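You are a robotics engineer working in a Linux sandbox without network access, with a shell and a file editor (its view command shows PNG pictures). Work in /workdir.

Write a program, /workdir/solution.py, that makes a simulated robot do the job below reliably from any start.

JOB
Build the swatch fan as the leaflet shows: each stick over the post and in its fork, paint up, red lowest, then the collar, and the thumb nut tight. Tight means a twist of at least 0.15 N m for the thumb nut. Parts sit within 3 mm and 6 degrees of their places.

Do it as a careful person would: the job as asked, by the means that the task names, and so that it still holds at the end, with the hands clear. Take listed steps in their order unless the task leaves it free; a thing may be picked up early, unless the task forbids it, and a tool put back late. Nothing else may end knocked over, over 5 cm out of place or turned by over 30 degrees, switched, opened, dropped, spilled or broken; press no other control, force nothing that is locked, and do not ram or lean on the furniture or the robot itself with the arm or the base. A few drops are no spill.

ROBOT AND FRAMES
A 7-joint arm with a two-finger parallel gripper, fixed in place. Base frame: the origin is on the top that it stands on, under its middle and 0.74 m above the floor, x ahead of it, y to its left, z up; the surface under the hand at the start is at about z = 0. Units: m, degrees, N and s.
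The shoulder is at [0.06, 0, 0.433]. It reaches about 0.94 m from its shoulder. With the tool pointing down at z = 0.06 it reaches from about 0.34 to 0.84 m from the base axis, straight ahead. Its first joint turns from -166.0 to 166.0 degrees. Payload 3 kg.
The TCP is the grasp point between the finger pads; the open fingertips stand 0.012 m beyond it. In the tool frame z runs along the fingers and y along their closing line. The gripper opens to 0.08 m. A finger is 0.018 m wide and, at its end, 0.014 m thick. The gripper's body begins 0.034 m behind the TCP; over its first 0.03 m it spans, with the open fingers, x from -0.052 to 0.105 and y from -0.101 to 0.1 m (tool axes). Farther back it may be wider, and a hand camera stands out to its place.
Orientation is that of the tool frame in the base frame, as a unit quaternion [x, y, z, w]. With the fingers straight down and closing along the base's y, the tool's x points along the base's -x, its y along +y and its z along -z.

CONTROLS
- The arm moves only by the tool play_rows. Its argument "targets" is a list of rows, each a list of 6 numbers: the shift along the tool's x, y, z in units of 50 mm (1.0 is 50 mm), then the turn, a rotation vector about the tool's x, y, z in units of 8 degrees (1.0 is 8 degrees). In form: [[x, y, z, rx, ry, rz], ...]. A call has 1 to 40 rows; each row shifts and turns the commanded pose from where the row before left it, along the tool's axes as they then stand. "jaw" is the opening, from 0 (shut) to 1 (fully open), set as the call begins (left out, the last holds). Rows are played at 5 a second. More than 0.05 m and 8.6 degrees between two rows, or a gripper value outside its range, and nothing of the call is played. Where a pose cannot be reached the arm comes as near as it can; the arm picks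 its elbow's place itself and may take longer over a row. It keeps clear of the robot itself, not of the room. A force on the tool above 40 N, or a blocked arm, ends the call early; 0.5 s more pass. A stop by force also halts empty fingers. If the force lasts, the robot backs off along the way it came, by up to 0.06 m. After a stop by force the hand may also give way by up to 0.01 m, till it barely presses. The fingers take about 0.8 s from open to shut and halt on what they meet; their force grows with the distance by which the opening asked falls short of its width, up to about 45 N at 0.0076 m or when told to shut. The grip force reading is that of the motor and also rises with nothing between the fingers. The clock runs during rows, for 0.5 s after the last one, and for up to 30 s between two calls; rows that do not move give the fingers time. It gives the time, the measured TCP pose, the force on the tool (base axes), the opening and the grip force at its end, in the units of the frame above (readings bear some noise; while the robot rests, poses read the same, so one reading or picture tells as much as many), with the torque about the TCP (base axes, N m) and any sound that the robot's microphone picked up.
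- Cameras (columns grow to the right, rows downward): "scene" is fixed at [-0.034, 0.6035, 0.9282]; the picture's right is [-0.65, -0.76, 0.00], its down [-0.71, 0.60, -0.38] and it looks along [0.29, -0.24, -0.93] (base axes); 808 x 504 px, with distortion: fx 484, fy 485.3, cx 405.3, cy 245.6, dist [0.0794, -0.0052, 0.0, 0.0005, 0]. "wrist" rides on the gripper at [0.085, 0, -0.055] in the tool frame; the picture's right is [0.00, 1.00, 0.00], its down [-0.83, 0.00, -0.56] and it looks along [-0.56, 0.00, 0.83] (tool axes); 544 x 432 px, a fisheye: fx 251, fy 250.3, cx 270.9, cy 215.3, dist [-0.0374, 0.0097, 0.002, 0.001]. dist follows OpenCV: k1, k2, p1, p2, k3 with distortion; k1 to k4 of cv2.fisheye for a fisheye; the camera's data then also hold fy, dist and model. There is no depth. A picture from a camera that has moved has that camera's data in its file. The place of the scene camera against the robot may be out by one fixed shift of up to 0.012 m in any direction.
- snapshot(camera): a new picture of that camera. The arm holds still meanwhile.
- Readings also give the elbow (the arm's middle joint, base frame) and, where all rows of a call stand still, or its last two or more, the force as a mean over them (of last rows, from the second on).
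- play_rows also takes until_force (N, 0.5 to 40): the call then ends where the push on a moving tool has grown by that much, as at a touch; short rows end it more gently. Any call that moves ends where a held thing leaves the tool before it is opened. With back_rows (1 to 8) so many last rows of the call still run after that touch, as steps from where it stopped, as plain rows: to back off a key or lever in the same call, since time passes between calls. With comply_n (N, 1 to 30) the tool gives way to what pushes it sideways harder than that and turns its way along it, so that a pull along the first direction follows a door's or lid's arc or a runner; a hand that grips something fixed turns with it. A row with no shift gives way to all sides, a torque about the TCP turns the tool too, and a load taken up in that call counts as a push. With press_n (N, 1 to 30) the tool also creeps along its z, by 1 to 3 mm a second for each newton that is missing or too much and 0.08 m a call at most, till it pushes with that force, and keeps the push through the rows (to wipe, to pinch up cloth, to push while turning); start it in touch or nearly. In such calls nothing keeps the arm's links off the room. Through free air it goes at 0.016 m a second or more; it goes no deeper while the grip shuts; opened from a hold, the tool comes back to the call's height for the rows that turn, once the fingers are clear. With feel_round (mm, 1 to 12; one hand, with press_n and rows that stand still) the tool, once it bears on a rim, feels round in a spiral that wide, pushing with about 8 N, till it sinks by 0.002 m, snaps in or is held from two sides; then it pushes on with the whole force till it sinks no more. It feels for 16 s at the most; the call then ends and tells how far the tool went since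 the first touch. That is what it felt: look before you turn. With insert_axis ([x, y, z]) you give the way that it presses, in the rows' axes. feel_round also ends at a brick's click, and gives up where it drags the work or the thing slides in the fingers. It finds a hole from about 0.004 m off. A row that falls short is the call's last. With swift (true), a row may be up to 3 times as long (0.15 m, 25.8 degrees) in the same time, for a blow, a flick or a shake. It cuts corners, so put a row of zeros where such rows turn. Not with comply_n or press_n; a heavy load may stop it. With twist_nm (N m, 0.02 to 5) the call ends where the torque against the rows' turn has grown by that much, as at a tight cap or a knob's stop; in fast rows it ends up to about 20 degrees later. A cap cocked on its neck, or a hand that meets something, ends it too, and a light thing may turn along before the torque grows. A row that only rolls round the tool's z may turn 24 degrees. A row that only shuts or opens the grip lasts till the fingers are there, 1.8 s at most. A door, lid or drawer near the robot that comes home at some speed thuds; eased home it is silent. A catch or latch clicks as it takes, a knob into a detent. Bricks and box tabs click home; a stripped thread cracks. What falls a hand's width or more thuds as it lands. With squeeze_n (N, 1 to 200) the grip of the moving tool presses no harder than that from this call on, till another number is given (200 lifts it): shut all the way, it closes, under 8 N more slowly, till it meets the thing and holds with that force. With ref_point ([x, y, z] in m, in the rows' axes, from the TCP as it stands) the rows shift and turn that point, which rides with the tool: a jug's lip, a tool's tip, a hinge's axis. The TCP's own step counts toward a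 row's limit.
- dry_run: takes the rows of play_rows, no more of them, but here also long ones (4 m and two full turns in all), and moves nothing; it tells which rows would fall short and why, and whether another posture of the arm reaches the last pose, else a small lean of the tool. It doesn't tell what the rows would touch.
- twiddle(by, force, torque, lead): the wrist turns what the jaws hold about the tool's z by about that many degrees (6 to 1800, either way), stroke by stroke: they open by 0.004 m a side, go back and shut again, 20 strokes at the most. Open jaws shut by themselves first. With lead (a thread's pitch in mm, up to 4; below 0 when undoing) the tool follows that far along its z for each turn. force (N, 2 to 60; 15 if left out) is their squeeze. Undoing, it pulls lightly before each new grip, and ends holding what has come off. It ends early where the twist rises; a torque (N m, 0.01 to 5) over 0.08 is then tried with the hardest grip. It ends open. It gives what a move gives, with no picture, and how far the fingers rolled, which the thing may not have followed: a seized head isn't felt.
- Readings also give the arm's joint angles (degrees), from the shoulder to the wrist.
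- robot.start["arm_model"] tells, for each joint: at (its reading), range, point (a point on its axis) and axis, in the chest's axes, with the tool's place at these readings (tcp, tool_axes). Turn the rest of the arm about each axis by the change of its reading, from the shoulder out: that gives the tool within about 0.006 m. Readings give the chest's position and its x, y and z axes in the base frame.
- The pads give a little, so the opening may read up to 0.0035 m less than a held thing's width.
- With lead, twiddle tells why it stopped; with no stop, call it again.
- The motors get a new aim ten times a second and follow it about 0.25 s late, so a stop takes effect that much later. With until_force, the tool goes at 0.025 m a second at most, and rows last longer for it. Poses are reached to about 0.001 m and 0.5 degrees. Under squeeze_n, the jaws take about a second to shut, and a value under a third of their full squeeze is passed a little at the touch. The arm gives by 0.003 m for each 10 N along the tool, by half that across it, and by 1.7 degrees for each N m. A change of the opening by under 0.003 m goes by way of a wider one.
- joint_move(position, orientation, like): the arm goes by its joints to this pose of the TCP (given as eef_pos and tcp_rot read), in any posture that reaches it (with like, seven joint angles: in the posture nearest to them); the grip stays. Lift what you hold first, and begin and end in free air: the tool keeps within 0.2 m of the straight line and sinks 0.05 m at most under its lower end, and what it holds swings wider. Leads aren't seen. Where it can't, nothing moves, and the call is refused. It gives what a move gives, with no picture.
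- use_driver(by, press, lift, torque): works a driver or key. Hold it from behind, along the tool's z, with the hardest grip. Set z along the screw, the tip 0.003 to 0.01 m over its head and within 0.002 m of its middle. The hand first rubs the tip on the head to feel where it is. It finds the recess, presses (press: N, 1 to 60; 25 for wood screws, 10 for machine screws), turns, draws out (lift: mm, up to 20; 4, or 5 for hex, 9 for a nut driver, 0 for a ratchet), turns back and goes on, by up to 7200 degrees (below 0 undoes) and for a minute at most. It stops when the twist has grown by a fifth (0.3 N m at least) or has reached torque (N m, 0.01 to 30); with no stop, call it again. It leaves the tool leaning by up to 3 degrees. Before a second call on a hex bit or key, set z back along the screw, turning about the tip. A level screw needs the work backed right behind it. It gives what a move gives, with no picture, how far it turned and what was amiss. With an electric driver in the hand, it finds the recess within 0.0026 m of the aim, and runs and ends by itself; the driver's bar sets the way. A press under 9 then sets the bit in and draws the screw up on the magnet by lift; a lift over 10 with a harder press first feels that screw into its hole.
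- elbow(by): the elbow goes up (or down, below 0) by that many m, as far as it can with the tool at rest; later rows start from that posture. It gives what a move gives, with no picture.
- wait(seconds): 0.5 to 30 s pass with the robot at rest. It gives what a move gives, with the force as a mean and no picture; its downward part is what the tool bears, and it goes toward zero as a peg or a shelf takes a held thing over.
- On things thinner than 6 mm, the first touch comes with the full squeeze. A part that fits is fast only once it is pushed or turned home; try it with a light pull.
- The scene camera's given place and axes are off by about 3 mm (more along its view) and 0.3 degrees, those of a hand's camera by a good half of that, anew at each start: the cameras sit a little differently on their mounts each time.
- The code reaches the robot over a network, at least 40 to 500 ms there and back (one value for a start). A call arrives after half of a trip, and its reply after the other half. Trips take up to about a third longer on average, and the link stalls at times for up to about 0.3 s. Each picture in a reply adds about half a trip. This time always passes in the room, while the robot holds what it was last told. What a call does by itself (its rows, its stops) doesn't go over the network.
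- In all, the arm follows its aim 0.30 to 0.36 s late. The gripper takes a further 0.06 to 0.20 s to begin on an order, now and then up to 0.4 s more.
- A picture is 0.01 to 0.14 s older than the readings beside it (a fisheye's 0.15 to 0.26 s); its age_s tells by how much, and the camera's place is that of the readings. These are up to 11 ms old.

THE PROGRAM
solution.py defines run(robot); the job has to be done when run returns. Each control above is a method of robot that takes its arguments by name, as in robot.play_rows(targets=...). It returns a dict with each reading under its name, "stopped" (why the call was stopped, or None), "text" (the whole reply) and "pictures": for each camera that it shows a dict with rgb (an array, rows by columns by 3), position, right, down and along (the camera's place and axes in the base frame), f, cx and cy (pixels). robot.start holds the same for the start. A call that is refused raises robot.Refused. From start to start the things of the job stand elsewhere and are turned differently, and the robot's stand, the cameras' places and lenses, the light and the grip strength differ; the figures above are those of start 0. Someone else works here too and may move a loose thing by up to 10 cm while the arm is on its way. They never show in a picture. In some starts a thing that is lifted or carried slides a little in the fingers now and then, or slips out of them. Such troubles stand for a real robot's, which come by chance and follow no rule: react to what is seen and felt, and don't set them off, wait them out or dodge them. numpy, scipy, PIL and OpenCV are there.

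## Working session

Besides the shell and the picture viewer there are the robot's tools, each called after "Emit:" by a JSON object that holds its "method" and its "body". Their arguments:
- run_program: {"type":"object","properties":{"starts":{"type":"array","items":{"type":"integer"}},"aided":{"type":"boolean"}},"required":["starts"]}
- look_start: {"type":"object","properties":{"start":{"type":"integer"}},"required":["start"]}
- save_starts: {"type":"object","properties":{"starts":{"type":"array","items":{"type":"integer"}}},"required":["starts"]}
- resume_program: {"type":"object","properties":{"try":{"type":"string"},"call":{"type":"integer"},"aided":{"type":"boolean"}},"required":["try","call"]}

Start 0 reads:
time: 0.0
eef_pos: [0.4362, 0.2409, 0.3195]
tcp_rot: [0.0, 1.0, 0.0, 0.0]
contact_force: [0.2, -1.0, 0.0]
ft_torque: [-0.01, 0.02, 0.0]
width: 0.08
finger_force: 0.0
joint angles: [29.8, -7.4, 2.8, 145.5, 0.5, 42.0, 32.2]
elbow: [0.0919, 0.0238, 0.7576]
chest position: [-0.0, 0.0, 0.433]
chest axes: [[1.0, 0.0, 0.0], [0.0, 1.0, 0.0], [0.0, 0.0, 1.0]]
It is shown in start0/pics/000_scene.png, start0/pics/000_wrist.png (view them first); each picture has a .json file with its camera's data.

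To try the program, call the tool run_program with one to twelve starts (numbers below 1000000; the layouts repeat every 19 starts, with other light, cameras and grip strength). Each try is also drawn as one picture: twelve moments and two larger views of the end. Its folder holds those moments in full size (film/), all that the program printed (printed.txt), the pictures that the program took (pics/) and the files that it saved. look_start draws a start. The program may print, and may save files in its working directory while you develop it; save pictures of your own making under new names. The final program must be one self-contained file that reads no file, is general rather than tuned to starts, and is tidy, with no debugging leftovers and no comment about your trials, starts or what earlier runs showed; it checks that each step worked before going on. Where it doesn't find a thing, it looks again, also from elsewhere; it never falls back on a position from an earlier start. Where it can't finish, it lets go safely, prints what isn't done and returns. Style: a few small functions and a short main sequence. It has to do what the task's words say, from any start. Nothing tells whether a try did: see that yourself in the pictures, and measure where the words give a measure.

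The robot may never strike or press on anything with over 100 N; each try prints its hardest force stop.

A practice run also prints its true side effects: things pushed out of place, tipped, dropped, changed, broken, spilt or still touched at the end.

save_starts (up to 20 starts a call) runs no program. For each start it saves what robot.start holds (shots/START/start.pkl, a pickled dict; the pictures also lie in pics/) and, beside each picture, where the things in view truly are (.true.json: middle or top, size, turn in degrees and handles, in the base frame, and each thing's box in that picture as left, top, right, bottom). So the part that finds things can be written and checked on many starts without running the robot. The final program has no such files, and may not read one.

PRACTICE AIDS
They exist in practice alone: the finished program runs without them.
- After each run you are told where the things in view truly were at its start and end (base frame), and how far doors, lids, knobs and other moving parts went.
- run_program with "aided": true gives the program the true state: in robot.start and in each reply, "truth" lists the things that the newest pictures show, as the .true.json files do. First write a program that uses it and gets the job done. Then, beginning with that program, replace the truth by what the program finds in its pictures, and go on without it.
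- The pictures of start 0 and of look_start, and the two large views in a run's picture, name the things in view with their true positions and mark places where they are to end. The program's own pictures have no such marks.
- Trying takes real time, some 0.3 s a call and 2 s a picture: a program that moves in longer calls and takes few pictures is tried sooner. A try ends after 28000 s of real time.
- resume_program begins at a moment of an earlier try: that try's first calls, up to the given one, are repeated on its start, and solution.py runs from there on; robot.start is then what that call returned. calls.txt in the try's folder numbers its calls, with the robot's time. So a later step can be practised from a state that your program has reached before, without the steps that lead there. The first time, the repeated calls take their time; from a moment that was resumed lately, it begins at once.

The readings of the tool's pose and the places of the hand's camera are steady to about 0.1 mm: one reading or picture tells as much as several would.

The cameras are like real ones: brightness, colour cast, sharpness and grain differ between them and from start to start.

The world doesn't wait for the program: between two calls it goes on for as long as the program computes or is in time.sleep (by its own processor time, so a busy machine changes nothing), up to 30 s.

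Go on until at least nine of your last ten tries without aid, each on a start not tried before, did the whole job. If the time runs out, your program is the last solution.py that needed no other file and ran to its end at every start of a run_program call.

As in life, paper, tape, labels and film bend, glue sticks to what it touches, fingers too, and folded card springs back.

```bash
cd /workdir; ls -laR . | head -50; cat start0/pics/*.json
```

```text
.:
total 16
drwxr-xr-x  4 agent agent 4096 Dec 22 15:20 .
drwxr-xr-x 22 root  root  4096 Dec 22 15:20 ..
drwxr-xr-x  2 agent agent 4096 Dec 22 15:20 pics
drwxr-xr-x  3 agent agent 4096 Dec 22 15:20 start0

./pics:
total 8
drwxr-xr-x 2 agent agent 4096 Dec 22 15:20 .
drwxr-xr-x 4 agent agent 4096 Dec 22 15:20 ..

./start0:
total 12
drwxr-xr-x 3 agent agent 4096 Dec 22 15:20 .
drwxr-xr-x 4 agent agent 4096 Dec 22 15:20 ..
drwxr-xr-x 2 agent agent 4096 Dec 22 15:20 pics

./start0/pics:
total 864
drwxr-xr-x 2 agent agent   4096 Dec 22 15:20 .
drwxr-xr-x 3 agent agent   4096 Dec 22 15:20 ..
-rw-r--r-- 1 agent agent    274 Jan  1  1970 000_scene.json
-rw-r--r-- 1 agent agent 545832 Jan  1  1970 000_scene.png
-rw-r--r-- 1 agent agent    267 Jan  1  1970 000_wrist.json
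-rw-r--r-- 1 agent agent 318301 Jan  1  1970 000_wrist.png
{"position": [-0.034, 0.6035, 0.9282], "right": [-0.6458, -0.7635, 0.0], "down": [-0.7072, 0.5981, -0.3769], "along": [0.2878, -0.2434, -0.9262], "f": 484.0, "cx": 405.3, "cy": 245.6, "fy": 485.3, "dist": [0.0794, -0.0052, 0.0, 0.0005, 0], "model": "radial", "age_s": 0.092}{"position": [0.3521, 0.2402, 0.3749], "right": [0.0, 1.0, -0.0005], "down": [0.8266, 0.0002, 0.5629], "along": [0.5629, -0.0004, -0.8266], "f": 251.0, "cx": 270.9, "cy": 215.3, "fy": 250.3, "dist": [-0.0374, 0.0097, 0.002, 0.001], "model": "fisheye", "age_s": 0.198}
```

View /workdir/start0/pics/000_scene.png

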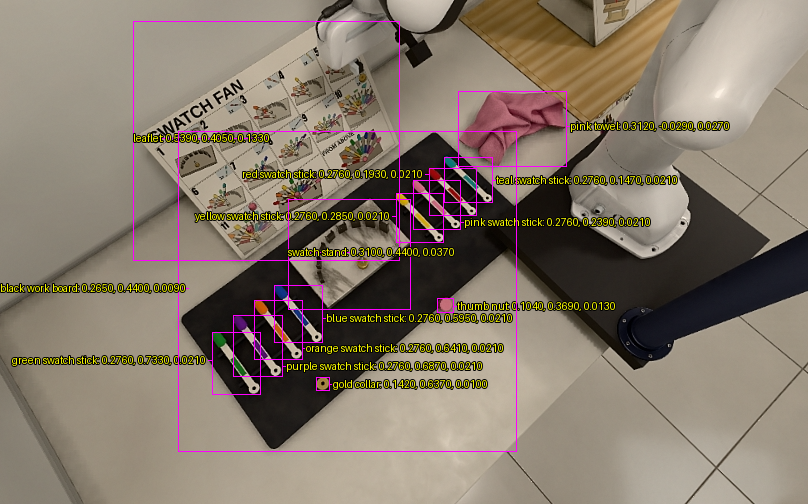

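View /workdir/start0/pics/000_wrist.png

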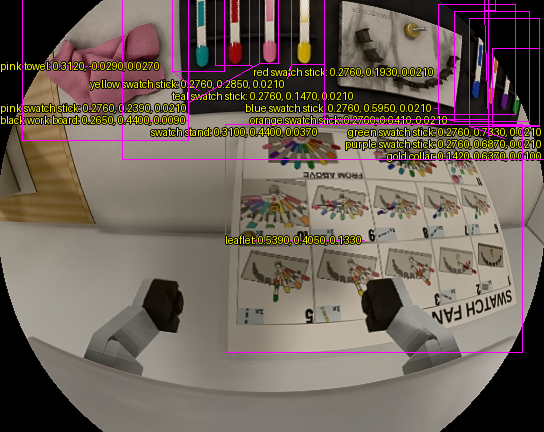

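Emit:
{"method": "save_starts", "body": {"starts": [0,1,2,3,4,5,6,7,8,9,10,11,12,13,14,15,16,17,18,19]}}

```text
shots/0: start.pkl, pics/000_scene.true.json, pics/000_wrist.true.json
shots/1: start.pkl, pics/000_scene.true.json, pics/000_wrist.true.json
shots/2: start.pkl, pics/000_scene.true.json, pics/000_wrist.true.json
shots/3: start.pkl, pics/000_scene.true.json, pics/000_wrist.true.json
shots/4: start.pkl, pics/000_scene.true.json, pics/000_wrist.true.json
shots/5: start.pkl, pics/000_scene.true.json, pics/000_wrist.true.json
shots/6: start.pkl, pics/000_scene.true.json, pics/000_wrist.true.json
shots/7: start.pkl, pics/000_scene.true.json, pics/000_wrist.true.json
shots/8: start.pkl, pics/000_scene.true.json, pics/000_wrist.true.json
shots/9: start.pkl, pics/000_scene.true.json, pics/000_wrist.true.json
shots/10: start.pkl, pics/000_scene.true.json, pics/000_wrist.true.json
shots/11: start.pkl, pics/000_scene.true.json, pics/000_wrist.true.json
shots/12: start.pkl, pics/000_scene.true.json, pics/000_wrist.true.json
shots/13: start.pkl, pics/000_scene.true.json, pics/000_wrist.true.json
shots/14: start.pkl, pics/000_scene.true.json, pics/000_wrist.true.json
shots/15: start.pkl, pics/000_scene.true.json, pics/000_wrist.true.json
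shots/16: start.pkl, pics/000_scene.true.json, pics/000_wrist.true.json
shots/17: start.pkl, pics/000_scene.true.json, pics/000_wrist.true.json
shots/18: start.pkl, pics/000_scene.true.json, pics/000_wrist.true.json
shots/19: start.pkl, pics/000_scene.true.json, pics/000_wrist.true.json
```

```bash
cd /workdir; ls -R shots | head -30; cat shots/0/pics/*scene*.true.json; nproc; python3 -c "import cv2,scipy,numpy;print(cv2.__version__,scipy.__version__,numpy.__version__)"; pip list 2>/dev/null
```

```text
shots:
0
1
10
11
12
13
14
15
16
17
18
19
2
3
4
5
6
7
8
9

shots/0:
pics
start.pkl

shots/0/pics:
000_scene.json
000_scene.png
000_scene.true.json
{"time_s": 0.0, "things": [{"name": "red swatch stick", "centre": [0.276, 0.193, 0.021], "size": [0.018, 0.14, 0.005], "yaw": -90.0, "tilt": 0, "foot_top_z": [0.018, 0.023], "box": [429, 168, 476, 215]}, {"name": "orange swatch stick", "centre": [0.276, 0.641, 0.021], "size": [0.018, 0.14, 0.005], "yaw": -90.0, "tilt": 0, "foot_top_z": [0.018, 0.023], "box": [254, 300, 302, 359]}, {"name": "yellow swatch stick", "centre": [0.276, 0.285, 0.021], "size": [0.018, 0.14, 0.005], "yaw": -90.0, "tilt": 0, "foot_top_z": [0.018, 0.023], "box": [396, 193, 443, 242]}, {"name": "green swatch stick", "centre": [0.276, 0.733, 0.021], "size": [0.018, 0.14, 0.005], "yaw": -90.0, "tilt": 0, "foot_top_z": [0.018, 0.023], "box": [212, 332, 260, 394]}, {"name": "teal swatch stick", "centre": [0.276, 0.147, 0.021], "size": [0.018, 0.14, 0.005], "yaw": -90.0, "tilt": 0, "foot_top_z": [0.018, 0.023], "box": [444, 157, 492, 202]}, {"name": "blue swatch stick", "centre": [0.276, 0.595, 0.021], "size": [0.018, 0.14, 0.005], "yaw": -90.0, "tilt": 0, "foot_top_z": [0.018, 0.023], "box": [274, 285, 322, 342]}, {"name": "purple swatch stick", "centre": [0.276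, 0.687, 0.021], "size": [0.018, 0.14, 0.005], "yaw": -90.0, "tilt": 0, "foot_top_z": [0.018, 0.023], "box": [233, 315, 282, 376]}, {"name": "pink swatch stick", "centre": [0.276, 0.239, 0.021], "size": [0.018, 0.14, 0.005], "yaw": -90.0, "tilt": 0, "foot_top_z": [0.018, 0.023], "box": [413, 180, 460, 229]}, {"name": "gold collar", "centre": [0.142, 0.637, 0.01], "size": [0.022, 0.022, 0.008], "yaw": -76.0, "tilt": 0, "foot_top_z": [0.006, 0.014], "box": [316, 377, 329, 390]}, {"name": "thumb nut", "centre": [0.104, 0.369, 0.013], "size": [0.026, 0.026, 0.017], "yaw": -5.0, "tilt": 22, "foot_top_z": [0.0, 0.026], "box": [437, 298, 453, 312]}, {"name": "leaflet", "centre": [0.539, 0.405, 0.133], "size": [0.42, 0.193, 0.265], "yaw": -89.0, "tilt": 0, "foot_top_z": [0.0, 0.265], "box": [133, 21, 399, 260]}, {"name": "swatch stand", "centre": [0.31, 0.44, 0.037], "size": [0.21, 0.13, 0.062], "yaw": -90.0, "tilt": 0, "foot_top_z": [0.006, 0.068], "box": [288, 199, 410, 309]}, {"name": "black work board", "centre": [0.265, 0.44, 0.009], "size": [0.66, 0.31, 0.018], "yaw": -90.0, "tilt": 0, "foot_top_z": [0.0, 0.018], "box": [178, 131, 516, 451]}, {"name": "pink towel", "centre": [0.312, -0.029, 0.027], "corners": [[0.232, -0.116, 0.006], [0.302, -0.136, 0.012], [0.368, 0.084, 0.003], [0.26, 0.063, 0.003]], "top_z": 0.073, "own_corners": [[0.26, 0.063, 0.003], [0.349, -0.032, 0.003], [0.232, -0.116, 0.006], [0.368, 0.084, 0.003]], "lies_open": 0.21, "box": [458, 91, 566, 166]}]}2
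4.12.0 1.16.1 2.3.5
```

```bash
cd /workdir; cat > /tmp/s.py <<'E'
import json,pickle
for s in range(20):
    t=json.load(open(f'shots/{s}/pics/000_scene.true.json'))
    st=pickle.load(open(f'shots/{s}/start.pkl','rb'))
    print('==',s,st['eef_pos'],st['tcp_rot'],st['pictures']['scene']['position'],st['pictures']['scene']['rgb'].shape,st['pictures']['wrist']['rgb'].shape, st.get('chest position'))
    for th in t['things']:
        print('   ',th['name'],th.get('centre'),th.get('size'),th.get('yaw'),th.get('tilt'),th.get('foot_top_z'), {k:v for k,v in th.items() if k not in('name','centre','size','yaw','tilt','foot_top_z','box','corners','own_corners')})
E
python3 /tmp/s.py; python3 -c "
import pickle
st=pickle.load(open('shots/0/start.pkl','rb'))
for k,v in st.items():
    if k=='pictures':
        for c,p in v.items(): print(c,{a:b for a,b in p.items() if a!='rgb'})
    else: print(k,v)
"
```

```text
== 0 [0.4362, 0.2409, 0.3195] [0.0, 1.0, 0.0, 0.0] [-0.034   0.6035  0.9282] (504, 808, 3) (432, 544, 3) [-0.0, 0.0, 0.433]
    red swatch stick [0.276, 0.193, 0.021] [0.018, 0.14, 0.005] -90.0 0 [0.018, 0.023] {}
    orange swatch stick [0.276, 0.641, 0.021] [0.018, 0.14, 0.005] -90.0 0 [0.018, 0.023] {}
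    yellow swatch stick [0.276, 0.285, 0.021] [0.018, 0.14, 0.005] -90.0 0 [0.018, 0.023] {}
    green swatch stick [0.276, 0.733, 0.021] [0.018, 0.14, 0.005] -90.0 0 [0.018, 0.023] {}
    teal swatch stick [0.276, 0.147, 0.021] [0.018, 0.14, 0.005] -90.0 0 [0.018, 0.023] {}
    blue swatch stick [0.276, 0.595, 0.021] [0.018, 0.14, 0.005] -90.0 0 [0.018, 0.023] {}
    purple swatch stick [0.276, 0.687, 0.021] [0.018, 0.14, 0.005] -90.0 0 [0.018, 0.023] {}
    pink swatch stick [0.276, 0.239, 0.021] [0.018, 0.14, 0.005] -90.0 0 [0.018, 0.023] {}
    gold collar [0.142, 0.637, 0.01] [0.022, 0.022, 0.008] -76.0 0 [0.006, 0.014] {}
    thumb nut [0.104, 0.369, 0.013] [0.026, 0.026, 0.017] -5.0 22 [0.0, 0.026] {}
    leaflet [0.539, 0.405, 0.133] [0.42, 0.193, 0.265] -89.0 0 [0.0, 0.265] {}
    swatch stand [0.31, 0.44, 0.037] [0.21, 0.13, 0.062] -90.0 0 [0.006, 0.068] {}
    black work board [0.265, 0.44, 0.009] [0.66, 0.31, 0.018] -90.0 0 [0.0, 0.018] {}
    pink towel [0.312, -0.029, 0.027] None None None None {'top_z': 0.073, 'lies_open': 0.21}
== 1 [0.4742, 0.2239, 0.3526] [0.0, 1.0, 0.0, 0.0] [0.1012 0.4779 0.9717] (504, 808, 3) (432, 544, 3) [0.0, 0.0, 0.433]
    red swatch stick [0.326, 0.243, 0.021] [0.018, 0.14, 0.005] -90.0 0 [0.018, 0.023] {}
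    orange swatch stick [0.326, 0.691, 0.021] [0.018, 0.14, 0.005] -90.0 0 [0.018, 0.023] {}
    yellow swatch stick [0.326, 0.335, 0.021] [0.018, 0.14, 0.005] -90.0 0 [0.018, 0.023] {}
    green swatch stick [0.326, 0.783, 0.021] [0.018, 0.14, 0.005] -90.0 0 [0.018, 0.023] {}
    teal swatch stick [0.326, 0.197, 0.021] [0.018, 0.14, 0.005] -90.0 0 [0.018, 0.023] {}
    blue swatch stick [0.326, 0.645, 0.021] [0.018, 0.14, 0.005] -90.0 0 [0.018, 0.023] {}
    purple swatch stick [0.326, 0.737, 0.021] [0.018, 0.14, 0.005] -90.0 0 [0.018, 0.023] {}
    pink swatch stick [0.326, 0.289, 0.021] [0.018, 0.14, 0.005] -90.0 0 [0.018, 0.023] {}
    gold collar [0.318, 0.272, 0.01] [0.022, 0.022, 0.008] -160.0 0 [0.006, 0.014] {}
    thumb nut [0.206, 0.532, 0.015] [0.026, 0.026, 0.017] -97.0 0 [0.006, 0.023] {}
    leaflet [0.595, 0.475, 0.133] [0.42, 0.193, 0.265] -89.0 0 [0.0, 0.265] {}
    pink towel [0.362, 0.021, 0.027] None None None None {'top_z': 0.073, 'lies_open': 0.21}
    swatch stand [0.36, 0.49, 0.037] [0.21, 0.13, 0.062] -90.0 0 [0.006, 0.068] {}
== 2 [0.507, 0.0301, 0.2769] [0.0, 1.0, 0.0, 0.0] [ 0.6803 -0.0275  0.9553] (504, 808, 3) (432, 544, 3) [0.0001, -0.0, 0.433]
    red swatch stick [0.243, -0.276, 0.021] [0.018, 0.14, 0.005] 180.0 0 [0.018, 0.023] {}
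    orange swatch stick [0.691, -0.276, 0.021] [0.018, 0.14, 0.005] 180.0 0 [0.018, 0.023] {}
    yellow swatch stick [0.335, -0.276, 0.021] [0.018, 0.14, 0.005] 180.0 0 [0.018, 0.023] {}
    green swatch stick [0.783, -0.276, 0.021] [0.018, 0.14, 0.005] 180.0 0 [0.018, 0.023] {}
    teal swatch stick [0.197, -0.276, 0.021] [0.018, 0.14, 0.005] 180.0 0 [0.018, 0.023] {}
    blue swatch stick [0.645, -0.276, 0.021] [0.018, 0.14, 0.005] 180.0 0 [0.018, 0.023] {}
    purple swatch stick [0.737, -0.276, 0.021] [0.018, 0.14, 0.005] 180.0 0 [0.018, 0.023] {}
    pink swatch stick [0.289, -0.276, 0.021] [0.018, 0.14, 0.005] 180.0 0 [0.018, 0.023] {}
    gold collar [0.25, -0.191, 0.01] [0.022, 0.022, 0.008] -33.0 0 [0.006, 0.014] {}
    thumb nut [0.372, -0.106, 0.014] [0.026, 0.026, 0.017] 144.0 27 [-0.002, 0.03] {}
    black work board [0.49, -0.265, 0.009] [0.66, 0.31, 0.018] -180.0 0 [0.0, 0.018] {}
    swatch stand [0.49, -0.31, 0.037] [0.21, 0.13, 0.062] 180.0 0 [0.006, 0.068] {}
== 3 [0.3054, -0.3832, 0.2522] [0.0, 1.0, 0.0, 0.0] [-0.3901 -0.0886  0.3134] (504, 808, 3) (432, 544, 3) [-0.0, 0.0, 0.4328]
    red swatch stick [0.143, -0.276, 0.021] [0.018, 0.14, 0.005] 180.0 0 [0.018, 0.023] {}
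    orange swatch stick [0.591, -0.276, 0.021] [0.018, 0.14, 0.005] 180.0 0 [0.018, 0.023] {}
    yellow swatch stick [0.235, -0.276, 0.021] [0.018, 0.14, 0.005] 180.0 0 [0.018, 0.023] {}
    green swatch stick [0.683, -0.276, 0.021] [0.018, 0.14, 0.005] 180.0 0 [0.018, 0.023] {}
    teal swatch stick [0.097, -0.276, 0.021] [0.018, 0.14, 0.005] 180.0 0 [0.018, 0.023] {}
    blue swatch stick [0.545, -0.276, 0.021] [0.018, 0.14, 0.005] 180.0 0 [0.018, 0.023] {}
    purple swatch stick [0.637, -0.276, 0.021] [0.018, 0.14, 0.005] 180.0 0 [0.018, 0.023] {}
    pink swatch stick [0.189, -0.276, 0.021] [0.018, 0.14, 0.005] 180.0 0 [0.018, 0.023] {}
    gold collar [0.756, -0.227, 0.004] [0.022, 0.022, 0.008] -70.0 0 [0.0, 0.008] {}
    thumb nut [0.476, -0.168, 0.015] [0.026, 0.026, 0.017] 40.0 0 [0.006, 0.023] {}
    leaflet [0.343, -0.542, 0.133] [0.42, 0.193, 0.265] -178.0 0 [0.0, 0.265] {}
    swatch stand [0.39, -0.31, 0.037] [0.21, 0.13, 0.062] 180.0 0 [0.006, 0.068] {}
    black work board [0.39, -0.265, 0.009] [0.66, 0.31, 0.018] 180.0 0 [0.0, 0.018] {}
== 4 [0.4738, 0.2983, 0.3493] [0.0, 1.0, 0.0, 0.0] [-0.1466  0.9721  0.6606] (504, 808, 3) (432, 544, 3) [0.0001, -0.0001, 0.4331]
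    red swatch stick [0.326, 0.243, 0.021] [0.018, 0.14, 0.005] -90.0 0 [0.018, 0.023] {}
    orange swatch stick [0.326, 0.691, 0.021] [0.018, 0.14, 0.005] -90.0 0 [0.018, 0.023] {}
    yellow swatch stick [0.326, 0.335, 0.021] [0.018, 0.14, 0.005] -90.0 0 [0.018, 0.023] {}
    green swatch stick [0.326, 0.783, 0.021] [0.018, 0.14, 0.005] -90.0 0 [0.018, 0.023] {}
    teal swatch stick [0.326, 0.197, 0.021] [0.018, 0.14, 0.005] -90.0 0 [0.018, 0.023] {}
    blue swatch stick [0.326, 0.645, 0.021] [0.018, 0.14, 0.005] -90.0 0 [0.018, 0.023] {}
    purple swatch stick [0.326, 0.737, 0.021] [0.018, 0.14, 0.005] -90.0 0 [0.018, 0.023] {}
    pink swatch stick [0.326, 0.289, 0.021] [0.018, 0.14, 0.005] -90.0 0 [0.018, 0.023] {}
    gold collar [0.179, 0.316, 0.01] [0.022, 0.022, 0.008] 23.0 0 [0.006, 0.014] {}
    thumb nut [0.213, 0.387, 0.015] [0.026, 0.026, 0.017] -65.0 0 [0.006, 0.023] {}
    leaflet [0.59, 0.49, 0.133] [0.42, 0.193, 0.265] -90.0 0 [0.0, 0.265] {}
    swatch stand [0.36, 0.49, 0.037] [0.21, 0.13, 0.062] -90.0 0 [0.006, 0.068] {}
    black work board [0.315, 0.49, 0.009] [0.66, 0.31, 0.018] -90.0 0 [0.0, 0.018] {}
    pink towel [0.362, 0.021, 0.027] None None None None {'top_z': 0.073, 'lies_open': 0.21}
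== 5 [0.4703, 0.1186, 0.2631] [0.0, 1.0, 0.0, 0.0] [0.6603 0.6392 0.8112] (504, 808, 3) (432, 544, 3) [0.0001, -0.0001, 0.4332]
    red swatch stick [0.402, -0.059, 0.021] [0.018, 0.14, 0.005] -135.0 0 [0.018, 0.023] {}
    orange swatch stick [0.719, 0.258, 0.021] [0.018, 0.14, 0.005] -135.0 0 [0.018, 0.023] {}
    yellow swatch stick [0.467, 0.006, 0.021] [0.018, 0.14, 0.005] -135.0 0 [0.018, 0.023] {}
    green swatch stick [0.784, 0.323, 0.021] [0.018, 0.14, 0.005] -135.0 0 [0.018, 0.023] {}
    teal swatch stick [0.37, -0.091, 0.021] [0.018, 0.14, 0.005] -135.0 0 [0.018, 0.023] {}
    blue swatch stick [0.687, 0.225, 0.021] [0.018, 0.14, 0.005] -135.0 0 [0.018, 0.023] {}
    purple swatch stick [0.752, 0.29, 0.021] [0.018, 0.14, 0.005] -135.0 0 [0.018, 0.023] {}
    pink swatch stick [0.435, -0.026, 0.021] [0.018, 0.14, 0.005] -135.0 0 [0.018, 0.023] {}
    gold collar [0.398, 0.06, 0.01] [0.022, 0.022, 0.008] -92.0 0 [0.006, 0.014] {}
    thumb nut [0.301, -0.008, 0.015] [0.026, 0.026, 0.017] -150.0 0 [0.006, 0.023] {}
    black work board [0.569, 0.124, 0.009] [0.66, 0.31, 0.018] -135.0 0 [0.0, 0.018] {}
    swatch stand [0.601, 0.092, 0.037] [0.21, 0.13, 0.062] -135.0 0 [0.006, 0.068] {}
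    leaflet [0.752, -0.083, 0.133] [0.42, 0.193, 0.265] -135.0 0 [0.0, 0.265] {}
== 6 [0.4841, -0.1159, 0.3519] [0.0, 1.0, 0.0, 0.0] [0.3485 0.2342 0.9614] (504, 808, 3) (432, 544, 3) [-0.0001, 0.0003, 0.433]
    red swatch stick [0.402, -0.059, 0.021] [0.018, 0.14, 0.005] -135.0 0 [0.018, 0.023] {}
    orange swatch stick [0.719, 0.258, 0.021] [0.018, 0.14, 0.005] -135.0 0 [0.018, 0.023] {}
    yellow swatch stick [0.467, 0.006, 0.021] [0.018, 0.14, 0.005] -135.0 0 [0.018, 0.023] {}
    green swatch stick [0.784, 0.323, 0.021] [0.018, 0.14, 0.005] -135.0 0 [0.018, 0.023] {}
    teal swatch stick [0.37, -0.091, 0.021] [0.018, 0.14, 0.005] -135.0 0 [0.018, 0.023] {}
    blue swatch stick [0.687, 0.226, 0.021] [0.018, 0.14, 0.005] -135.0 0 [0.018, 0.023] {}
    purple swatch stick [0.752, 0.291, 0.021] [0.018, 0.14, 0.005] -135.0 0 [0.018, 0.023] {}
    pink swatch stick [0.435, -0.026, 0.021] [0.018, 0.14, 0.005] -135.0 0 [0.018, 0.023] {}
    gold collar [0.73, 0.386, 0.01] [0.022, 0.022, 0.008] -138.0 0 [0.006, 0.014] {}
    thumb nut [0.303, -0.011, 0.015] [0.026, 0.026, 0.017] 139.0 0 [0.006, 0.023] {}
    leaflet [0.747, -0.086, 0.133] [0.42, 0.193, 0.265] -136.0 0 [0.0, 0.265] {}
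    pink towel [0.271, -0.241, 0.027] None None None None {'top_z': 0.073, 'lies_open': 0.21}
    swatch stand [0.601, 0.092, 0.037] [0.21, 0.13, 0.062] -135.0 0 [0.006, 0.068] {}
    black work board [0.569, 0.124, 0.009] [0.66, 0.31, 0.018] -135.0 0 [0.0, 0.018] {}
== 7 [0.4888, -0.0968, 0.3208] [0.0, 1.0, 0.0, 0.0] [0.4123 0.2877 0.9633] (504, 808, 3) (432, 544, 3) [-0.0, -0.0003, 0.4329]
    red swatch stick [0.402, -0.059, 0.021] [0.018, 0.14, 0.005] -135.0 0 [0.018, 0.023] {}
    orange swatch stick [0.719, 0.258, 0.021] [0.018, 0.14, 0.005] -135.0 0 [0.018, 0.023] {}
    yellow swatch stick [0.467, 0.006, 0.021] [0.018, 0.14, 0.005] -135.0 0 [0.018, 0.023] {}
    green swatch stick [0.784, 0.323, 0.021] [0.018, 0.14, 0.005] -135.0 0 [0.018, 0.023] {}
    teal swatch stick [0.37, -0.091, 0.021] [0.018, 0.14, 0.005] -135.0 0 [0.018, 0.023] {}
    blue swatch stick [0.687, 0.226, 0.021] [0.018, 0.14, 0.005] -135.0 0 [0.018, 0.023] {}
    purple swatch stick [0.752, 0.291, 0.021] [0.018, 0.14, 0.005] -135.0 0 [0.018, 0.023] {}
    pink swatch stick [0.435, -0.026, 0.021] [0.018, 0.14, 0.005] -135.0 0 [0.018, 0.023] {}
    gold collar [0.404, 0.083, 0.01] [0.022, 0.022, 0.008] 151.0 0 [0.006, 0.014] {}
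    thumb nut [0.476, 0.265, 0.012] [0.026, 0.026, 0.017] -151.0 16 [-0.001, 0.024] {}
    leaflet [0.778, -0.055, 0.133] [0.42, 0.193, 0.265] -137.0 0 [0.0, 0.265] {}
    swatch stand [0.601, 0.092, 0.037] [0.21, 0.13, 0.062] -135.0 0 [0.006, 0.068] {}
    pink towel [0.271, -0.241, 0.027] None None None None {'top_z': 0.073, 'lies_open': 0.21}
    black work board [0.569, 0.124, 0.009] [0.66, 0.31, 0.018] -135.0 0 [0.0, 0.018] {}
== 8 [0.1325, 0.3727, 0.3478] [0.0, 1.0, 0.0, 0.0] [0.0866 0.6286 0.9505] (504, 808, 3) (432, 544, 3) [-0.0, 0.0, 0.433]
    red swatch stick [0.326, 0.243, 0.021] [0.018, 0.14, 0.005] -90.0 0 [0.018, 0.023] {}
    orange swatch stick [0.326, 0.691, 0.021] [0.018, 0.14, 0.005] -90.0 0 [0.018, 0.023] {}
    yellow swatch stick [0.326, 0.335, 0.021] [0.018, 0.14, 0.005] -90.0 0 [0.018, 0.023] {}
    green swatch stick [0.326, 0.783, 0.021] [0.018, 0.14, 0.005] -90.0 0 [0.018, 0.023] {}
    teal swatch stick [0.326, 0.197, 0.021] [0.018, 0.14, 0.005] -90.0 0 [0.018, 0.023] {}
    blue swatch stick [0.326, 0.645, 0.021] [0.018, 0.14, 0.005] -90.0 0 [0.018, 0.023] {}
    purple swatch stick [0.326, 0.737, 0.021] [0.018, 0.14, 0.005] -90.0 0 [0.018, 0.023] {}
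    pink swatch stick [0.326, 0.289, 0.021] [0.018, 0.14, 0.005] -90.0 0 [0.018, 0.023] {}
    gold collar [0.191, 0.594, 0.01] [0.022, 0.022, 0.008] -175.0 0 [0.006, 0.014] {}
    thumb nut [0.208, 0.421, 0.015] [0.026, 0.026, 0.017] -153.0 0 [0.006, 0.023] {}
    black work board [0.315, 0.49, 0.009] [0.66, 0.31, 0.018] -90.0 0 [0.0, 0.018] {}
    swatch stand [0.36, 0.49, 0.037] [0.21, 0.13, 0.062] -90.0 0 [0.006, 0.068] {}
== 9 [0.5074, 0.0893, 0.3151] [0.0, 1.0, 0.0, 0.0] [-0.0622  0.8741  0.8495] (504, 808, 3) (432, 544, 3) [0.0002, 0.0, 0.433]
    red swatch stick [0.326, 0.243, 0.021] [0.018, 0.14, 0.005] -90.0 0 [0.018, 0.023] {}
    orange swatch stick [0.326, 0.691, 0.021] [0.018, 0.14, 0.005] -90.0 0 [0.018, 0.023] {}
    yellow swatch stick [0.326, 0.335, 0.021] [0.018, 0.14, 0.005] -90.0 0 [0.018, 0.023] {}
    green swatch stick [0.326, 0.783, 0.021] [0.018, 0.14, 0.005] -90.0 0 [0.018, 0.023] {}
    teal swatch stick [0.326, 0.197, 0.021] [0.018, 0.14, 0.005] -90.0 0 [0.018, 0.023] {}
    blue swatch stick [0.326, 0.645, 0.021] [0.018, 0.14, 0.005] -90.0 0 [0.018, 0.023] {}
    purple swatch stick [0.326, 0.737, 0.021] [0.018, 0.14, 0.005] -90.0 0 [0.018, 0.023] {}
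    pink swatch stick [0.326, 0.289, 0.021] [0.018, 0.14, 0.005] -90.0 0 [0.018, 0.023] {}
    gold collar [0.134, 0.43, 0.004] [0.022, 0.022, 0.008] -21.0 0 [0.0, 0.008] {}
    thumb nut [0.219, 0.261, 0.015] [0.026, 0.026, 0.017] 75.0 0 [0.006, 0.023] {}
    pink towel [0.362, 0.021, 0.027] None None None None {'top_z': 0.073, 'lies_open': 0.21}
== 10 [0.4794, 0.0745, 0.2718] [0.0, 1.0, 0.0, 0.0] [0.5154 0.4701 0.9204] (504, 808, 3) (432, 544, 3) [0.0, 0.0, 0.4329]
    red swatch stick [0.402, -0.059, 0.021] [0.018, 0.14, 0.005] -135.0 0 [0.018, 0.023] {}
    orange swatch stick [0.719, 0.258, 0.021] [0.018, 0.14, 0.005] -135.0 0 [0.018, 0.023] {}
    yellow swatch stick [0.467, 0.006, 0.021] [0.018, 0.14, 0.005] -135.0 0 [0.018, 0.023] {}
    green swatch stick [0.784, 0.323, 0.021] [0.018, 0.14, 0.005] -135.0 0 [0.018, 0.023] {}
    teal swatch stick [0.37, -0.091, 0.021] [0.018, 0.14, 0.005] -135.0 0 [0.018, 0.023] {}
    blue swatch stick [0.687, 0.225, 0.021] [0.018, 0.14, 0.005] -135.0 0 [0.018, 0.023] {}
    purple swatch stick [0.752, 0.29, 0.021] [0.018, 0.14, 0.005] -135.0 0 [0.018, 0.023] {}
    pink swatch stick [0.435, -0.026, 0.021] [0.018, 0.14, 0.005] -135.0 0 [0.018, 0.023] {}
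    gold collar [0.619, 0.242, 0.01] [0.022, 0.022, 0.008] 170.0 0 [0.006, 0.014] {}
    thumb nut [0.435, 0.132, 0.015] [0.026, 0.026, 0.017] 94.0 0 [0.006, 0.023] {}
    swatch stand [0.601, 0.092, 0.037] [0.21, 0.13, 0.062] -135.0 0 [0.006, 0.068] {}
    black work board [0.569, 0.124, 0.009] [0.66, 0.31, 0.018] -135.0 0 [0.0, 0.018] {}
    leaflet [0.701, -0.128, 0.133] [0.42, 0.193, 0.265] -135.0 0 [0.0, 0.265] {}
== 11 [0.4434, 0.3161, 0.2842] [0.0, 1.0, 0.0, 0.0] [0.2689 0.0994 0.9386] (504, 808, 3) (432, 544, 3) [-0.0001, 0.0002, 0.433]
    red swatch stick [0.402, -0.059, 0.021] [0.018, 0.14, 0.005] -135.0 0 [0.018, 0.023] {}
    orange swatch stick [0.719, 0.258, 0.021] [0.018, 0.14, 0.005] -135.0 0 [0.018, 0.023] {}
    yellow swatch stick [0.467, 0.006, 0.021] [0.018, 0.14, 0.005] -135.0 0 [0.018, 0.023] {}
    green swatch stick [0.784, 0.323, 0.021] [0.018, 0.14, 0.005] -135.0 0 [0.018, 0.023] {}
    teal swatch stick [0.37, -0.091, 0.021] [0.018, 0.14, 0.005] -135.0 0 [0.018, 0.023] {}
    blue swatch stick [0.687, 0.226, 0.021] [0.018, 0.14, 0.005] -135.0 0 [0.018, 0.023] {}
    purple swatch stick [0.752, 0.291, 0.021] [0.018, 0.14, 0.005] -135.0 0 [0.018, 0.023] {}
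    pink swatch stick [0.435, -0.026, 0.021] [0.018, 0.14, 0.005] -135.0 0 [0.018, 0.023] {}
    gold collar [0.362, -0.017, 0.01] [0.022, 0.022, 0.008] -80.0 0 [0.006, 0.014] {}
    thumb nut [0.427, 0.168, 0.015] [0.026, 0.026, 0.017] 46.0 0 [0.006, 0.023] {}
    black work board [0.569, 0.124, 0.009] [0.66, 0.31, 0.018] -135.0 0 [0.0, 0.018] {}
    swatch stand [0.601, 0.092, 0.037] [0.21, 0.13, 0.062] -135.0 0 [0.006, 0.068] {}
== 12 [0.4999, 0.2316, 0.2564] [0.0, 1.0, 0.0, 0.0] [0.4706 0.3197 0.9679] (504, 808, 3) (432, 544, 3) [0.0, 0.0, 0.433]
    red swatch stick [0.402, -0.059, 0.021] [0.018, 0.14, 0.005] -135.0 0 [0.018, 0.023] {}
    orange swatch stick [0.719, 0.258, 0.021] [0.018, 0.14, 0.005] -135.0 0 [0.018, 0.023] {}
    yellow swatch stick [0.467, 0.006, 0.021] [0.018, 0.14, 0.005] -135.0 0 [0.018, 0.023] {}
    green swatch stick [0.784, 0.323, 0.021] [0.018, 0.14, 0.005] -135.0 0 [0.018, 0.023] {}
    teal swatch stick [0.37, -0.091, 0.021] [0.018, 0.14, 0.005] -135.0 0 [0.018, 0.023] {}
    blue swatch stick [0.687, 0.225, 0.021] [0.018, 0.14, 0.005] -135.0 0 [0.018, 0.023] {}
    purple swatch stick [0.752, 0.29, 0.021] [0.018, 0.14, 0.005] -135.0 0 [0.018, 0.023] {}
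    pink swatch stick [0.435, -0.026, 0.021] [0.018, 0.14, 0.005] -135.0 0 [0.018, 0.023] {}
    gold collar [0.619, 0.247, 0.01] [0.022, 0.022, 0.008] -59.0 0 [0.006, 0.014] {}
    thumb nut [0.553, 0.284, 0.015] [0.026, 0.026, 0.017] -83.0 0 [0.006, 0.023] {}
    black work board [0.569, 0.124, 0.009] [0.66, 0.31, 0.018] -135.0 0 [0.0, 0.018] {}
    swatch stand [0.601, 0.092, 0.037] [0.21, 0.13, 0.062] -135.0 0 [0.006, 0.068] {}
    leaflet [0.755, -0.072, 0.133] [0.42, 0.193, 0.265] -134.0 0 [0.0, 0.265] {}
== 13 [0.4842, 0.2809, 0.3161] [0.0, 1.0, 0.0, 0.0] [0.3834 0.2382 0.9744] (504, 808, 3) (432, 544, 3) [0.0, -0.0, 0.4329]
    red swatch stick [0.402, -0.059, 0.021] [0.018, 0.14, 0.005] -135.0 0 [0.018, 0.023] {}
    orange swatch stick [0.719, 0.258, 0.021] [0.018, 0.14, 0.005] -135.0 0 [0.018, 0.023] {}
    yellow swatch stick [0.467, 0.006, 0.021] [0.018, 0.14, 0.005] -135.0 0 [0.018, 0.023] {}
    green swatch stick [0.784, 0.323, 0.021] [0.018, 0.14, 0.005] -135.0 0 [0.018, 0.023] {}
    teal swatch stick [0.37, -0.091, 0.021] [0.018, 0.14, 0.005] -135.0 0 [0.018, 0.023] {}
    blue swatch stick [0.687, 0.225, 0.021] [0.018, 0.14, 0.005] -135.0 0 [0.018, 0.023] {}
    purple swatch stick [0.752, 0.29, 0.021] [0.018, 0.14, 0.005] -135.0 0 [0.018, 0.023] {}
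    pink swatch stick [0.435, -0.026, 0.021] [0.018, 0.14, 0.005] -135.0 0 [0.018, 0.023] {}
    gold collar [0.358, -0.017, 0.01] [0.022, 0.022, 0.008] 82.0 0 [0.006, 0.014] {}
    thumb nut [0.425, 0.159, 0.015] [0.026, 0.026, 0.017] 76.0 0 [0.006, 0.023] {}
    black work board [0.569, 0.124, 0.009] [0.66, 0.31, 0.018] -135.0 0 [0.0, 0.018] {}
    swatch stand [0.601, 0.092, 0.037] [0.21, 0.13, 0.062] -135.0 0 [0.006, 0.068] {}
== 14 [0.5156, 0.2181, 0.2862] [0.0, 1.0, 0.0, 0.0] [0.0498 0.4652 0.9522] (504, 808, 3) (432, 544, 3) [0.0001, 0.0001, 0.433]
    red swatch stick [0.326, 0.143, 0.021] [0.018, 0.14, 0.005] -90.0 0 [0.018, 0.023] {}
    orange swatch stick [0.326, 0.591, 0.021] [0.018, 0.14, 0.005] -90.0 0 [0.018, 0.023] {}
    yellow swatch stick [0.326, 0.235, 0.021] [0.018, 0.14, 0.005] -90.0 0 [0.018, 0.023] {}
    green swatch stick [0.326, 0.683, 0.021] [0.018, 0.14, 0.005] -90.0 0 [0.018, 0.023] {}
    teal swatch stick [0.326, 0.097, 0.021] [0.018, 0.14, 0.005] -90.0 0 [0.018, 0.023] {}
    blue swatch stick [0.326, 0.545, 0.021] [0.018, 0.14, 0.005] -90.0 0 [0.018, 0.023] {}
    purple swatch stick [0.326, 0.637, 0.021] [0.018, 0.14, 0.005] -90.0 0 [0.018, 0.023] {}
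    pink swatch stick [0.326, 0.189, 0.021] [0.018, 0.14, 0.005] -90.0 0 [0.018, 0.023] {}
    gold collar [0.424, 0.628, 0.01] [0.022, 0.022, 0.008] 64.0 0 [0.006, 0.014] {}
    thumb nut [0.186, 0.45, 0.015] [0.026, 0.026, 0.017] 94.0 0 [0.006, 0.023] {}
    leaflet [0.592, 0.424, 0.133] [0.42, 0.193, 0.265] -91.0 0 [0.0, 0.265] {}
    swatch stand [0.36, 0.39, 0.037] [0.21, 0.13, 0.062] -90.0 0 [0.006, 0.068] {}
    black work board [0.315, 0.39, 0.009] [0.66, 0.31, 0.018] -90.0 0 [0.0, 0.018] {}
    pink towel [0.362, -0.079, 0.027] None None None None {'top_z': 0.073, 'lies_open': 0.21}
== 15 [0.5155, 0.2186, 0.3167] [0.0, 1.0, 0.0, 0.0] [0.552  0.7772 0.6801] (504, 808, 3) (432, 544, 3) [0.0001, -0.0, 0.433]
    red swatch stick [0.402, -0.059, 0.021] [0.018, 0.14, 0.005] -135.0 0 [0.018, 0.023] {}
    orange swatch stick [0.719, 0.258, 0.021] [0.018, 0.14, 0.005] -135.0 0 [0.018, 0.023] {}
    yellow swatch stick [0.467, 0.006, 0.021] [0.018, 0.14, 0.005] -135.0 0 [0.018, 0.023] {}
    green swatch stick [0.784, 0.323, 0.021] [0.018, 0.14, 0.005] -135.0 0 [0.018, 0.023] {}
    teal swatch stick [0.37, -0.091, 0.021] [0.018, 0.14, 0.005] -135.0 0 [0.018, 0.023] {}
    blue swatch stick [0.687, 0.225, 0.021] [0.018, 0.14, 0.005] -135.0 0 [0.018, 0.023] {}
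    purple swatch stick [0.752, 0.29, 0.021] [0.018, 0.14, 0.005] -135.0 0 [0.018, 0.023] {}
    pink swatch stick [0.435, -0.026, 0.021] [0.018, 0.14, 0.005] -135.0 0 [0.018, 0.023] {}
    gold collar [0.479, 0.196, 0.01] [0.022, 0.022, 0.008] 41.0 0 [0.006, 0.014] {}
    thumb nut [0.515, 0.274, 0.015] [0.026, 0.026, 0.017] 119.0 0 [0.006, 0.023] {}
    black work board [0.569, 0.124, 0.009] [0.66, 0.31, 0.018] -135.0 0 [0.0, 0.018] {}
    swatch stand [0.601, 0.092, 0.037] [0.21, 0.13, 0.062] -135.0 0 [0.006, 0.068] {}
    leaflet [0.763, -0.071, 0.133] [0.42, 0.193, 0.265] -135.0 0 [0.0, 0.265] {}
== 16 [0.4899, -0.0395, 0.3439] [0.0, 1.0, 0.0, 0.0] [0.5723 0.6826 0.785 ] (504, 808, 3) (432, 544, 3) [-0.0001, -0.0002, 0.4329]
    red swatch stick [0.402, -0.059, 0.021] [0.018, 0.14, 0.005] -135.0 0 [0.018, 0.023] {}
    orange swatch stick [0.719, 0.258, 0.021] [0.018, 0.14, 0.005] -135.0 0 [0.018, 0.023] {}
    yellow swatch stick [0.467, 0.006, 0.021] [0.018, 0.14, 0.005] -135.0 0 [0.018, 0.023] {}
    green swatch stick [0.784, 0.323, 0.021] [0.018, 0.14, 0.005] -135.0 0 [0.018, 0.023] {}
    teal swatch stick [0.37, -0.091, 0.021] [0.018, 0.14, 0.005] -135.0 0 [0.018, 0.023] {}
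    blue swatch stick [0.687, 0.225, 0.021] [0.018, 0.14, 0.005] -135.0 0 [0.018, 0.023] {}
    purple swatch stick [0.752, 0.29, 0.021] [0.018, 0.14, 0.005] -135.0 0 [0.018, 0.023] {}
    pink swatch stick [0.435, -0.026, 0.021] [0.018, 0.14, 0.005] -135.0 0 [0.018, 0.023] {}
    gold collar [0.384, 0.043, 0.01] [0.022, 0.022, 0.008] 23.0 0 [0.006, 0.014] {}
    thumb nut [0.402, 0.168, 0.015] [0.026, 0.026, 0.017] 73.0 0 [0.006, 0.023] {}
    swatch stand [0.601, 0.092, 0.037] [0.21, 0.13, 0.062] -135.0 0 [0.006, 0.068] {}
    leaflet [0.77, -0.068, 0.133] [0.42, 0.193, 0.265] -134.0 0 [0.0, 0.265] {}
    black work board [0.569, 0.124, 0.009] [0.66, 0.31, 0.018] -135.0 0 [0.0, 0.018] {}
    pink towel [0.271, -0.241, 0.027] None None None None {'top_z': 0.073, 'lies_open': 0.21}
== 17 [0.4601, 0.319, 0.3037] [0.0, 1.0, 0.0, 0.0] [0.5003 0.4272 0.949 ] (504, 808, 3) (432, 544, 3) [-0.0, 0.0001, 0.4329]
    red swatch stick [0.367, -0.023, 0.021] [0.018, 0.14, 0.005] -135.0 0 [0.018, 0.023] {}
    orange swatch stick [0.684, 0.293, 0.021] [0.018, 0.14, 0.005] -135.0 0 [0.018, 0.023] {}
    yellow swatch stick [0.432, 0.042, 0.021] [0.018, 0.14, 0.005] -135.0 0 [0.018, 0.023] {}
    green swatch stick [0.749, 0.358, 0.021] [0.018, 0.14, 0.005] -135.0 0 [0.018, 0.023] {}
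    teal swatch stick [0.334, -0.056, 0.021] [0.018, 0.14, 0.005] -135.0 0 [0.018, 0.023] {}
    blue swatch stick [0.651, 0.261, 0.021] [0.018, 0.14, 0.005] -135.0 0 [0.018, 0.023] {}
    purple swatch stick [0.716, 0.326, 0.021] [0.018, 0.14, 0.005] -135.0 0 [0.018, 0.023] {}
    pink swatch stick [0.4, 0.009, 0.021] [0.018, 0.14, 0.005] -135.0 0 [0.018, 0.023] {}
    gold collar [0.48, -0.055, 0.01] [0.022, 0.022, 0.008] 170.0 0 [0.006, 0.014] {}
    thumb nut [0.53, 0.31, 0.015] [0.026, 0.026, 0.017] 139.0 0 [0.006, 0.023] {}
    black work board [0.534, 0.159, 0.009] [0.66, 0.31, 0.018] -135.0 0 [0.0, 0.018] {}
    swatch stand [0.566, 0.127, 0.037] [0.21, 0.13, 0.062] -135.0 0 [0.006, 0.068] {}
== 18 [0.1754, 0.473, 0.289] [0.0, 1.0, 0.0, 0.0] [0.0974 0.41   0.9643] (504, 808, 3) (432, 544, 3) [0.0, -0.0, 0.4331]
    red swatch stick [0.326, 0.193, 0.021] [0.018, 0.14, 0.005] -90.0 0 [0.018, 0.023] {}
    orange swatch stick [0.326, 0.641, 0.021] [0.018, 0.14, 0.005] -90.0 0 [0.018, 0.023] {}
    yellow swatch stick [0.326, 0.285, 0.021] [0.018, 0.14, 0.005] -90.0 0 [0.018, 0.023] {}
    green swatch stick [0.326, 0.733, 0.021] [0.018, 0.14, 0.005] -90.0 0 [0.018, 0.023] {}
    teal swatch stick [0.326, 0.147, 0.021] [0.018, 0.14, 0.005] -90.0 0 [0.018, 0.023] {}
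    blue swatch stick [0.326, 0.595, 0.021] [0.018, 0.14, 0.005] -90.0 0 [0.018, 0.023] {}
    purple swatch stick [0.326, 0.687, 0.021] [0.018, 0.14, 0.005] -90.0 0 [0.018, 0.023] {}
    pink swatch stick [0.326, 0.239, 0.021] [0.018, 0.14, 0.005] -90.0 0 [0.018, 0.023] {}
    gold collar [0.235, 0.295, 0.01] [0.022, 0.022, 0.008] -20.0 0 [0.006, 0.014] {}
    thumb nut [0.167, 0.337, 0.015] [0.026, 0.026, 0.017] 126.0 0 [0.006, 0.023] {}
    black work board [0.315, 0.44, 0.009] [0.66, 0.31, 0.018] -90.0 0 [0.0, 0.018] {}
    swatch stand [0.36, 0.44, 0.037] [0.21, 0.13, 0.062] -90.0 0 [0.006, 0.068] {}
== 19 [0.1, 0.3913, 0.3068] [0.0, 1.0, 0.0, 0.0] [0.0595 0.4922 0.9715] (504, 808, 3) (432, 544, 3) [-0.0, 0.0001, 0.4332]
    red swatch stick [0.276, 0.193, 0.021] [0.018, 0.14, 0.005] -90.0 0 [0.018, 0.023] {}
    orange swatch stick [0.276, 0.641, 0.021] [0.018, 0.14, 0.005] -90.0 0 [0.018, 0.023] {}
    yellow swatch stick [0.276, 0.285, 0.021] [0.018, 0.14, 0.005] -90.0 0 [0.018, 0.023] {}
    green swatch stick [0.276, 0.733, 0.021] [0.018, 0.14, 0.005] -90.0 0 [0.018, 0.023] {}
    teal swatch stick [0.276, 0.147, 0.021] [0.018, 0.14, 0.005] -90.0 0 [0.018, 0.023] {}
    blue swatch stick [0.276, 0.595, 0.021] [0.018, 0.14, 0.005] -90.0 0 [0.018, 0.023] {}
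    purple swatch stick [0.276, 0.687, 0.021] [0.018, 0.14, 0.005] -90.0 0 [0.018, 0.023] {}
    pink swatch stick [0.276, 0.239, 0.021] [0.018, 0.14, 0.005] -90.0 0 [0.018, 0.023] {}
    gold collar [0.142, 0.637, 0.01] [0.022, 0.022, 0.008] -76.0 0 [0.006, 0.014] {}
    thumb nut [0.104, 0.369, 0.013] [0.026, 0.026, 0.017] -5.0 22 [0.0, 0.026] {}
    black work board [0.265, 0.44, 0.009] [0.66, 0.31, 0.018] -90.0 0 [0.0, 0.018] {}
    swatch stand [0.31, 0.44, 0.037] [0.21, 0.13, 0.062] -90.0 0 [0.006, 0.068] {}
stopped None
text time: 0.0
eef_pos: [0.4362, 0.2409, 0.3195]
tcp_rot: [0.0, 1.0, 0.0, 0.0]
contact_force: [0.2, -1.0, 0.0]
ft_torque: [-0.01, 0.02, 0.0]
width: 0.08
finger_force: 0.0
joint angles: [29.8, -7.4, 2.8, 145.5, 0.5, 42.0, 32.2]
elbow: [0.0919, 0.0238, 0.7576]
chest position: [-0.0, 0.0, 0.433]
chest axes: [[1.0, 0.0, 0.0], [0.0, 1.0, 0.0], [0.0, 0.0, 1.0]]
time 0.0
eef_pos [0.4362, 0.2409, 0.3195]
tcp_rot [0.0, 1.0, 0.0, 0.0]
contact_force [0.2, -1.0, 0.0]
ft_torque [-0.01, 0.02, 0.0]
width 0.08
finger_force 0.0
joint angles [29.8, -7.4, 2.8, 145.5, 0.5, 42.0, 32.2]
elbow [0.0919, 0.0238, 0.7576]
chest position [-0.0, 0.0, 0.433]
chest axes [[1.0, 0.0, 0.0], [0.0, 1.0, 0.0], [0.0, 0.0, 1.0]]
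scene {'position': array([-0.034 ,  0.6035,  0.9282]), 'right': array([-0.6458, -0.7635,  0.    ]), 'down': array([-0.7072,  0.5981, -0.3769]), 'along': array([ 0.2878, -0.2434, -0.9262]), 'f': 484.0, 'cx': 405.3, 'cy': 245.6, 'fy': 485.3, 'dist': array([ 0.0794, -0.0052,  0.    ,  0.0005,  0.    ]), 'model': 'radial', 'age_s': 0.092}
wrist {'position': array([0.3521, 0.2402, 0.3749]), 'right': array([ 0.e+00,  1.e+00, -5.e-04]), 'down': array([8.266e-01, 2.000e-04, 5.629e-01]), 'along': array([ 5.629e-01, -4.000e-04, -8.266e-01]), 'f': 251.0, 'cx': 270.9, 'cy': 215.3, 'fy': 250.3, 'dist': array([-0.0374,  0.0097,  0.002 ,  0.001 ]), 'model': 'fisheye', 'age_s': 0.198}
arm_model {'at': [29.83, -7.45, 2.82, 145.49, 0.55, 41.96, 32.21], 'range': [[-164.0, 164.0], [-99.0, 99.0], [-164.0, 164.0], [6.0, 174.0], [-164.0, 164.0], [-33.0, 179.0], [-209.0, 119.0]], 'point': [[0.06, 0.0, 0.0], [0.06, 0.0, 0.0], [0.0245, -0.0204, 0.3134], [0.0933, 0.0238, 0.3241], [0.362, 0.194, 0.0936], [0.362, 0.194, 0.0936], [0.4365, 0.2409, -0.0134]], 'axis': [[0.0, 0.0, 1.0], [-0.4974, 0.8675, 0.0], [-0.1124, -0.0645, 0.9916], [-0.5391, 0.8422, -0.0064], [0.5656, 0.3564, -0.7437], [-0.5331, 0.8461, 0.0], [-0.0001, 0.0, -1.0]], 'slides': [False, False, False, False, False, False, False], 'tcp': [0.4365, 0.2409, -0.1134], 'tool_axes': [[-1.0, 0.0, 0.0001], [0.0, 1.0, 0.0], [-0.0001, 0.0, -1.0]]}
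```

```bash
cd /workdir; mkdir -p v; python3 -c "
import cv2,numpy as np
for j in range(5):
    ims=[cv2.resize(cv2.imread(f'shots/{s}/pics/000_scene.png'),(808,504)) for s in range(4*j,4*j+4)]
    cv2.imwrite(f'v/sc{j}.png',np.vstack([np.hstack(ims[:2]),np.hstack(ims[2:])]))
"
```

```text
(no output)
```

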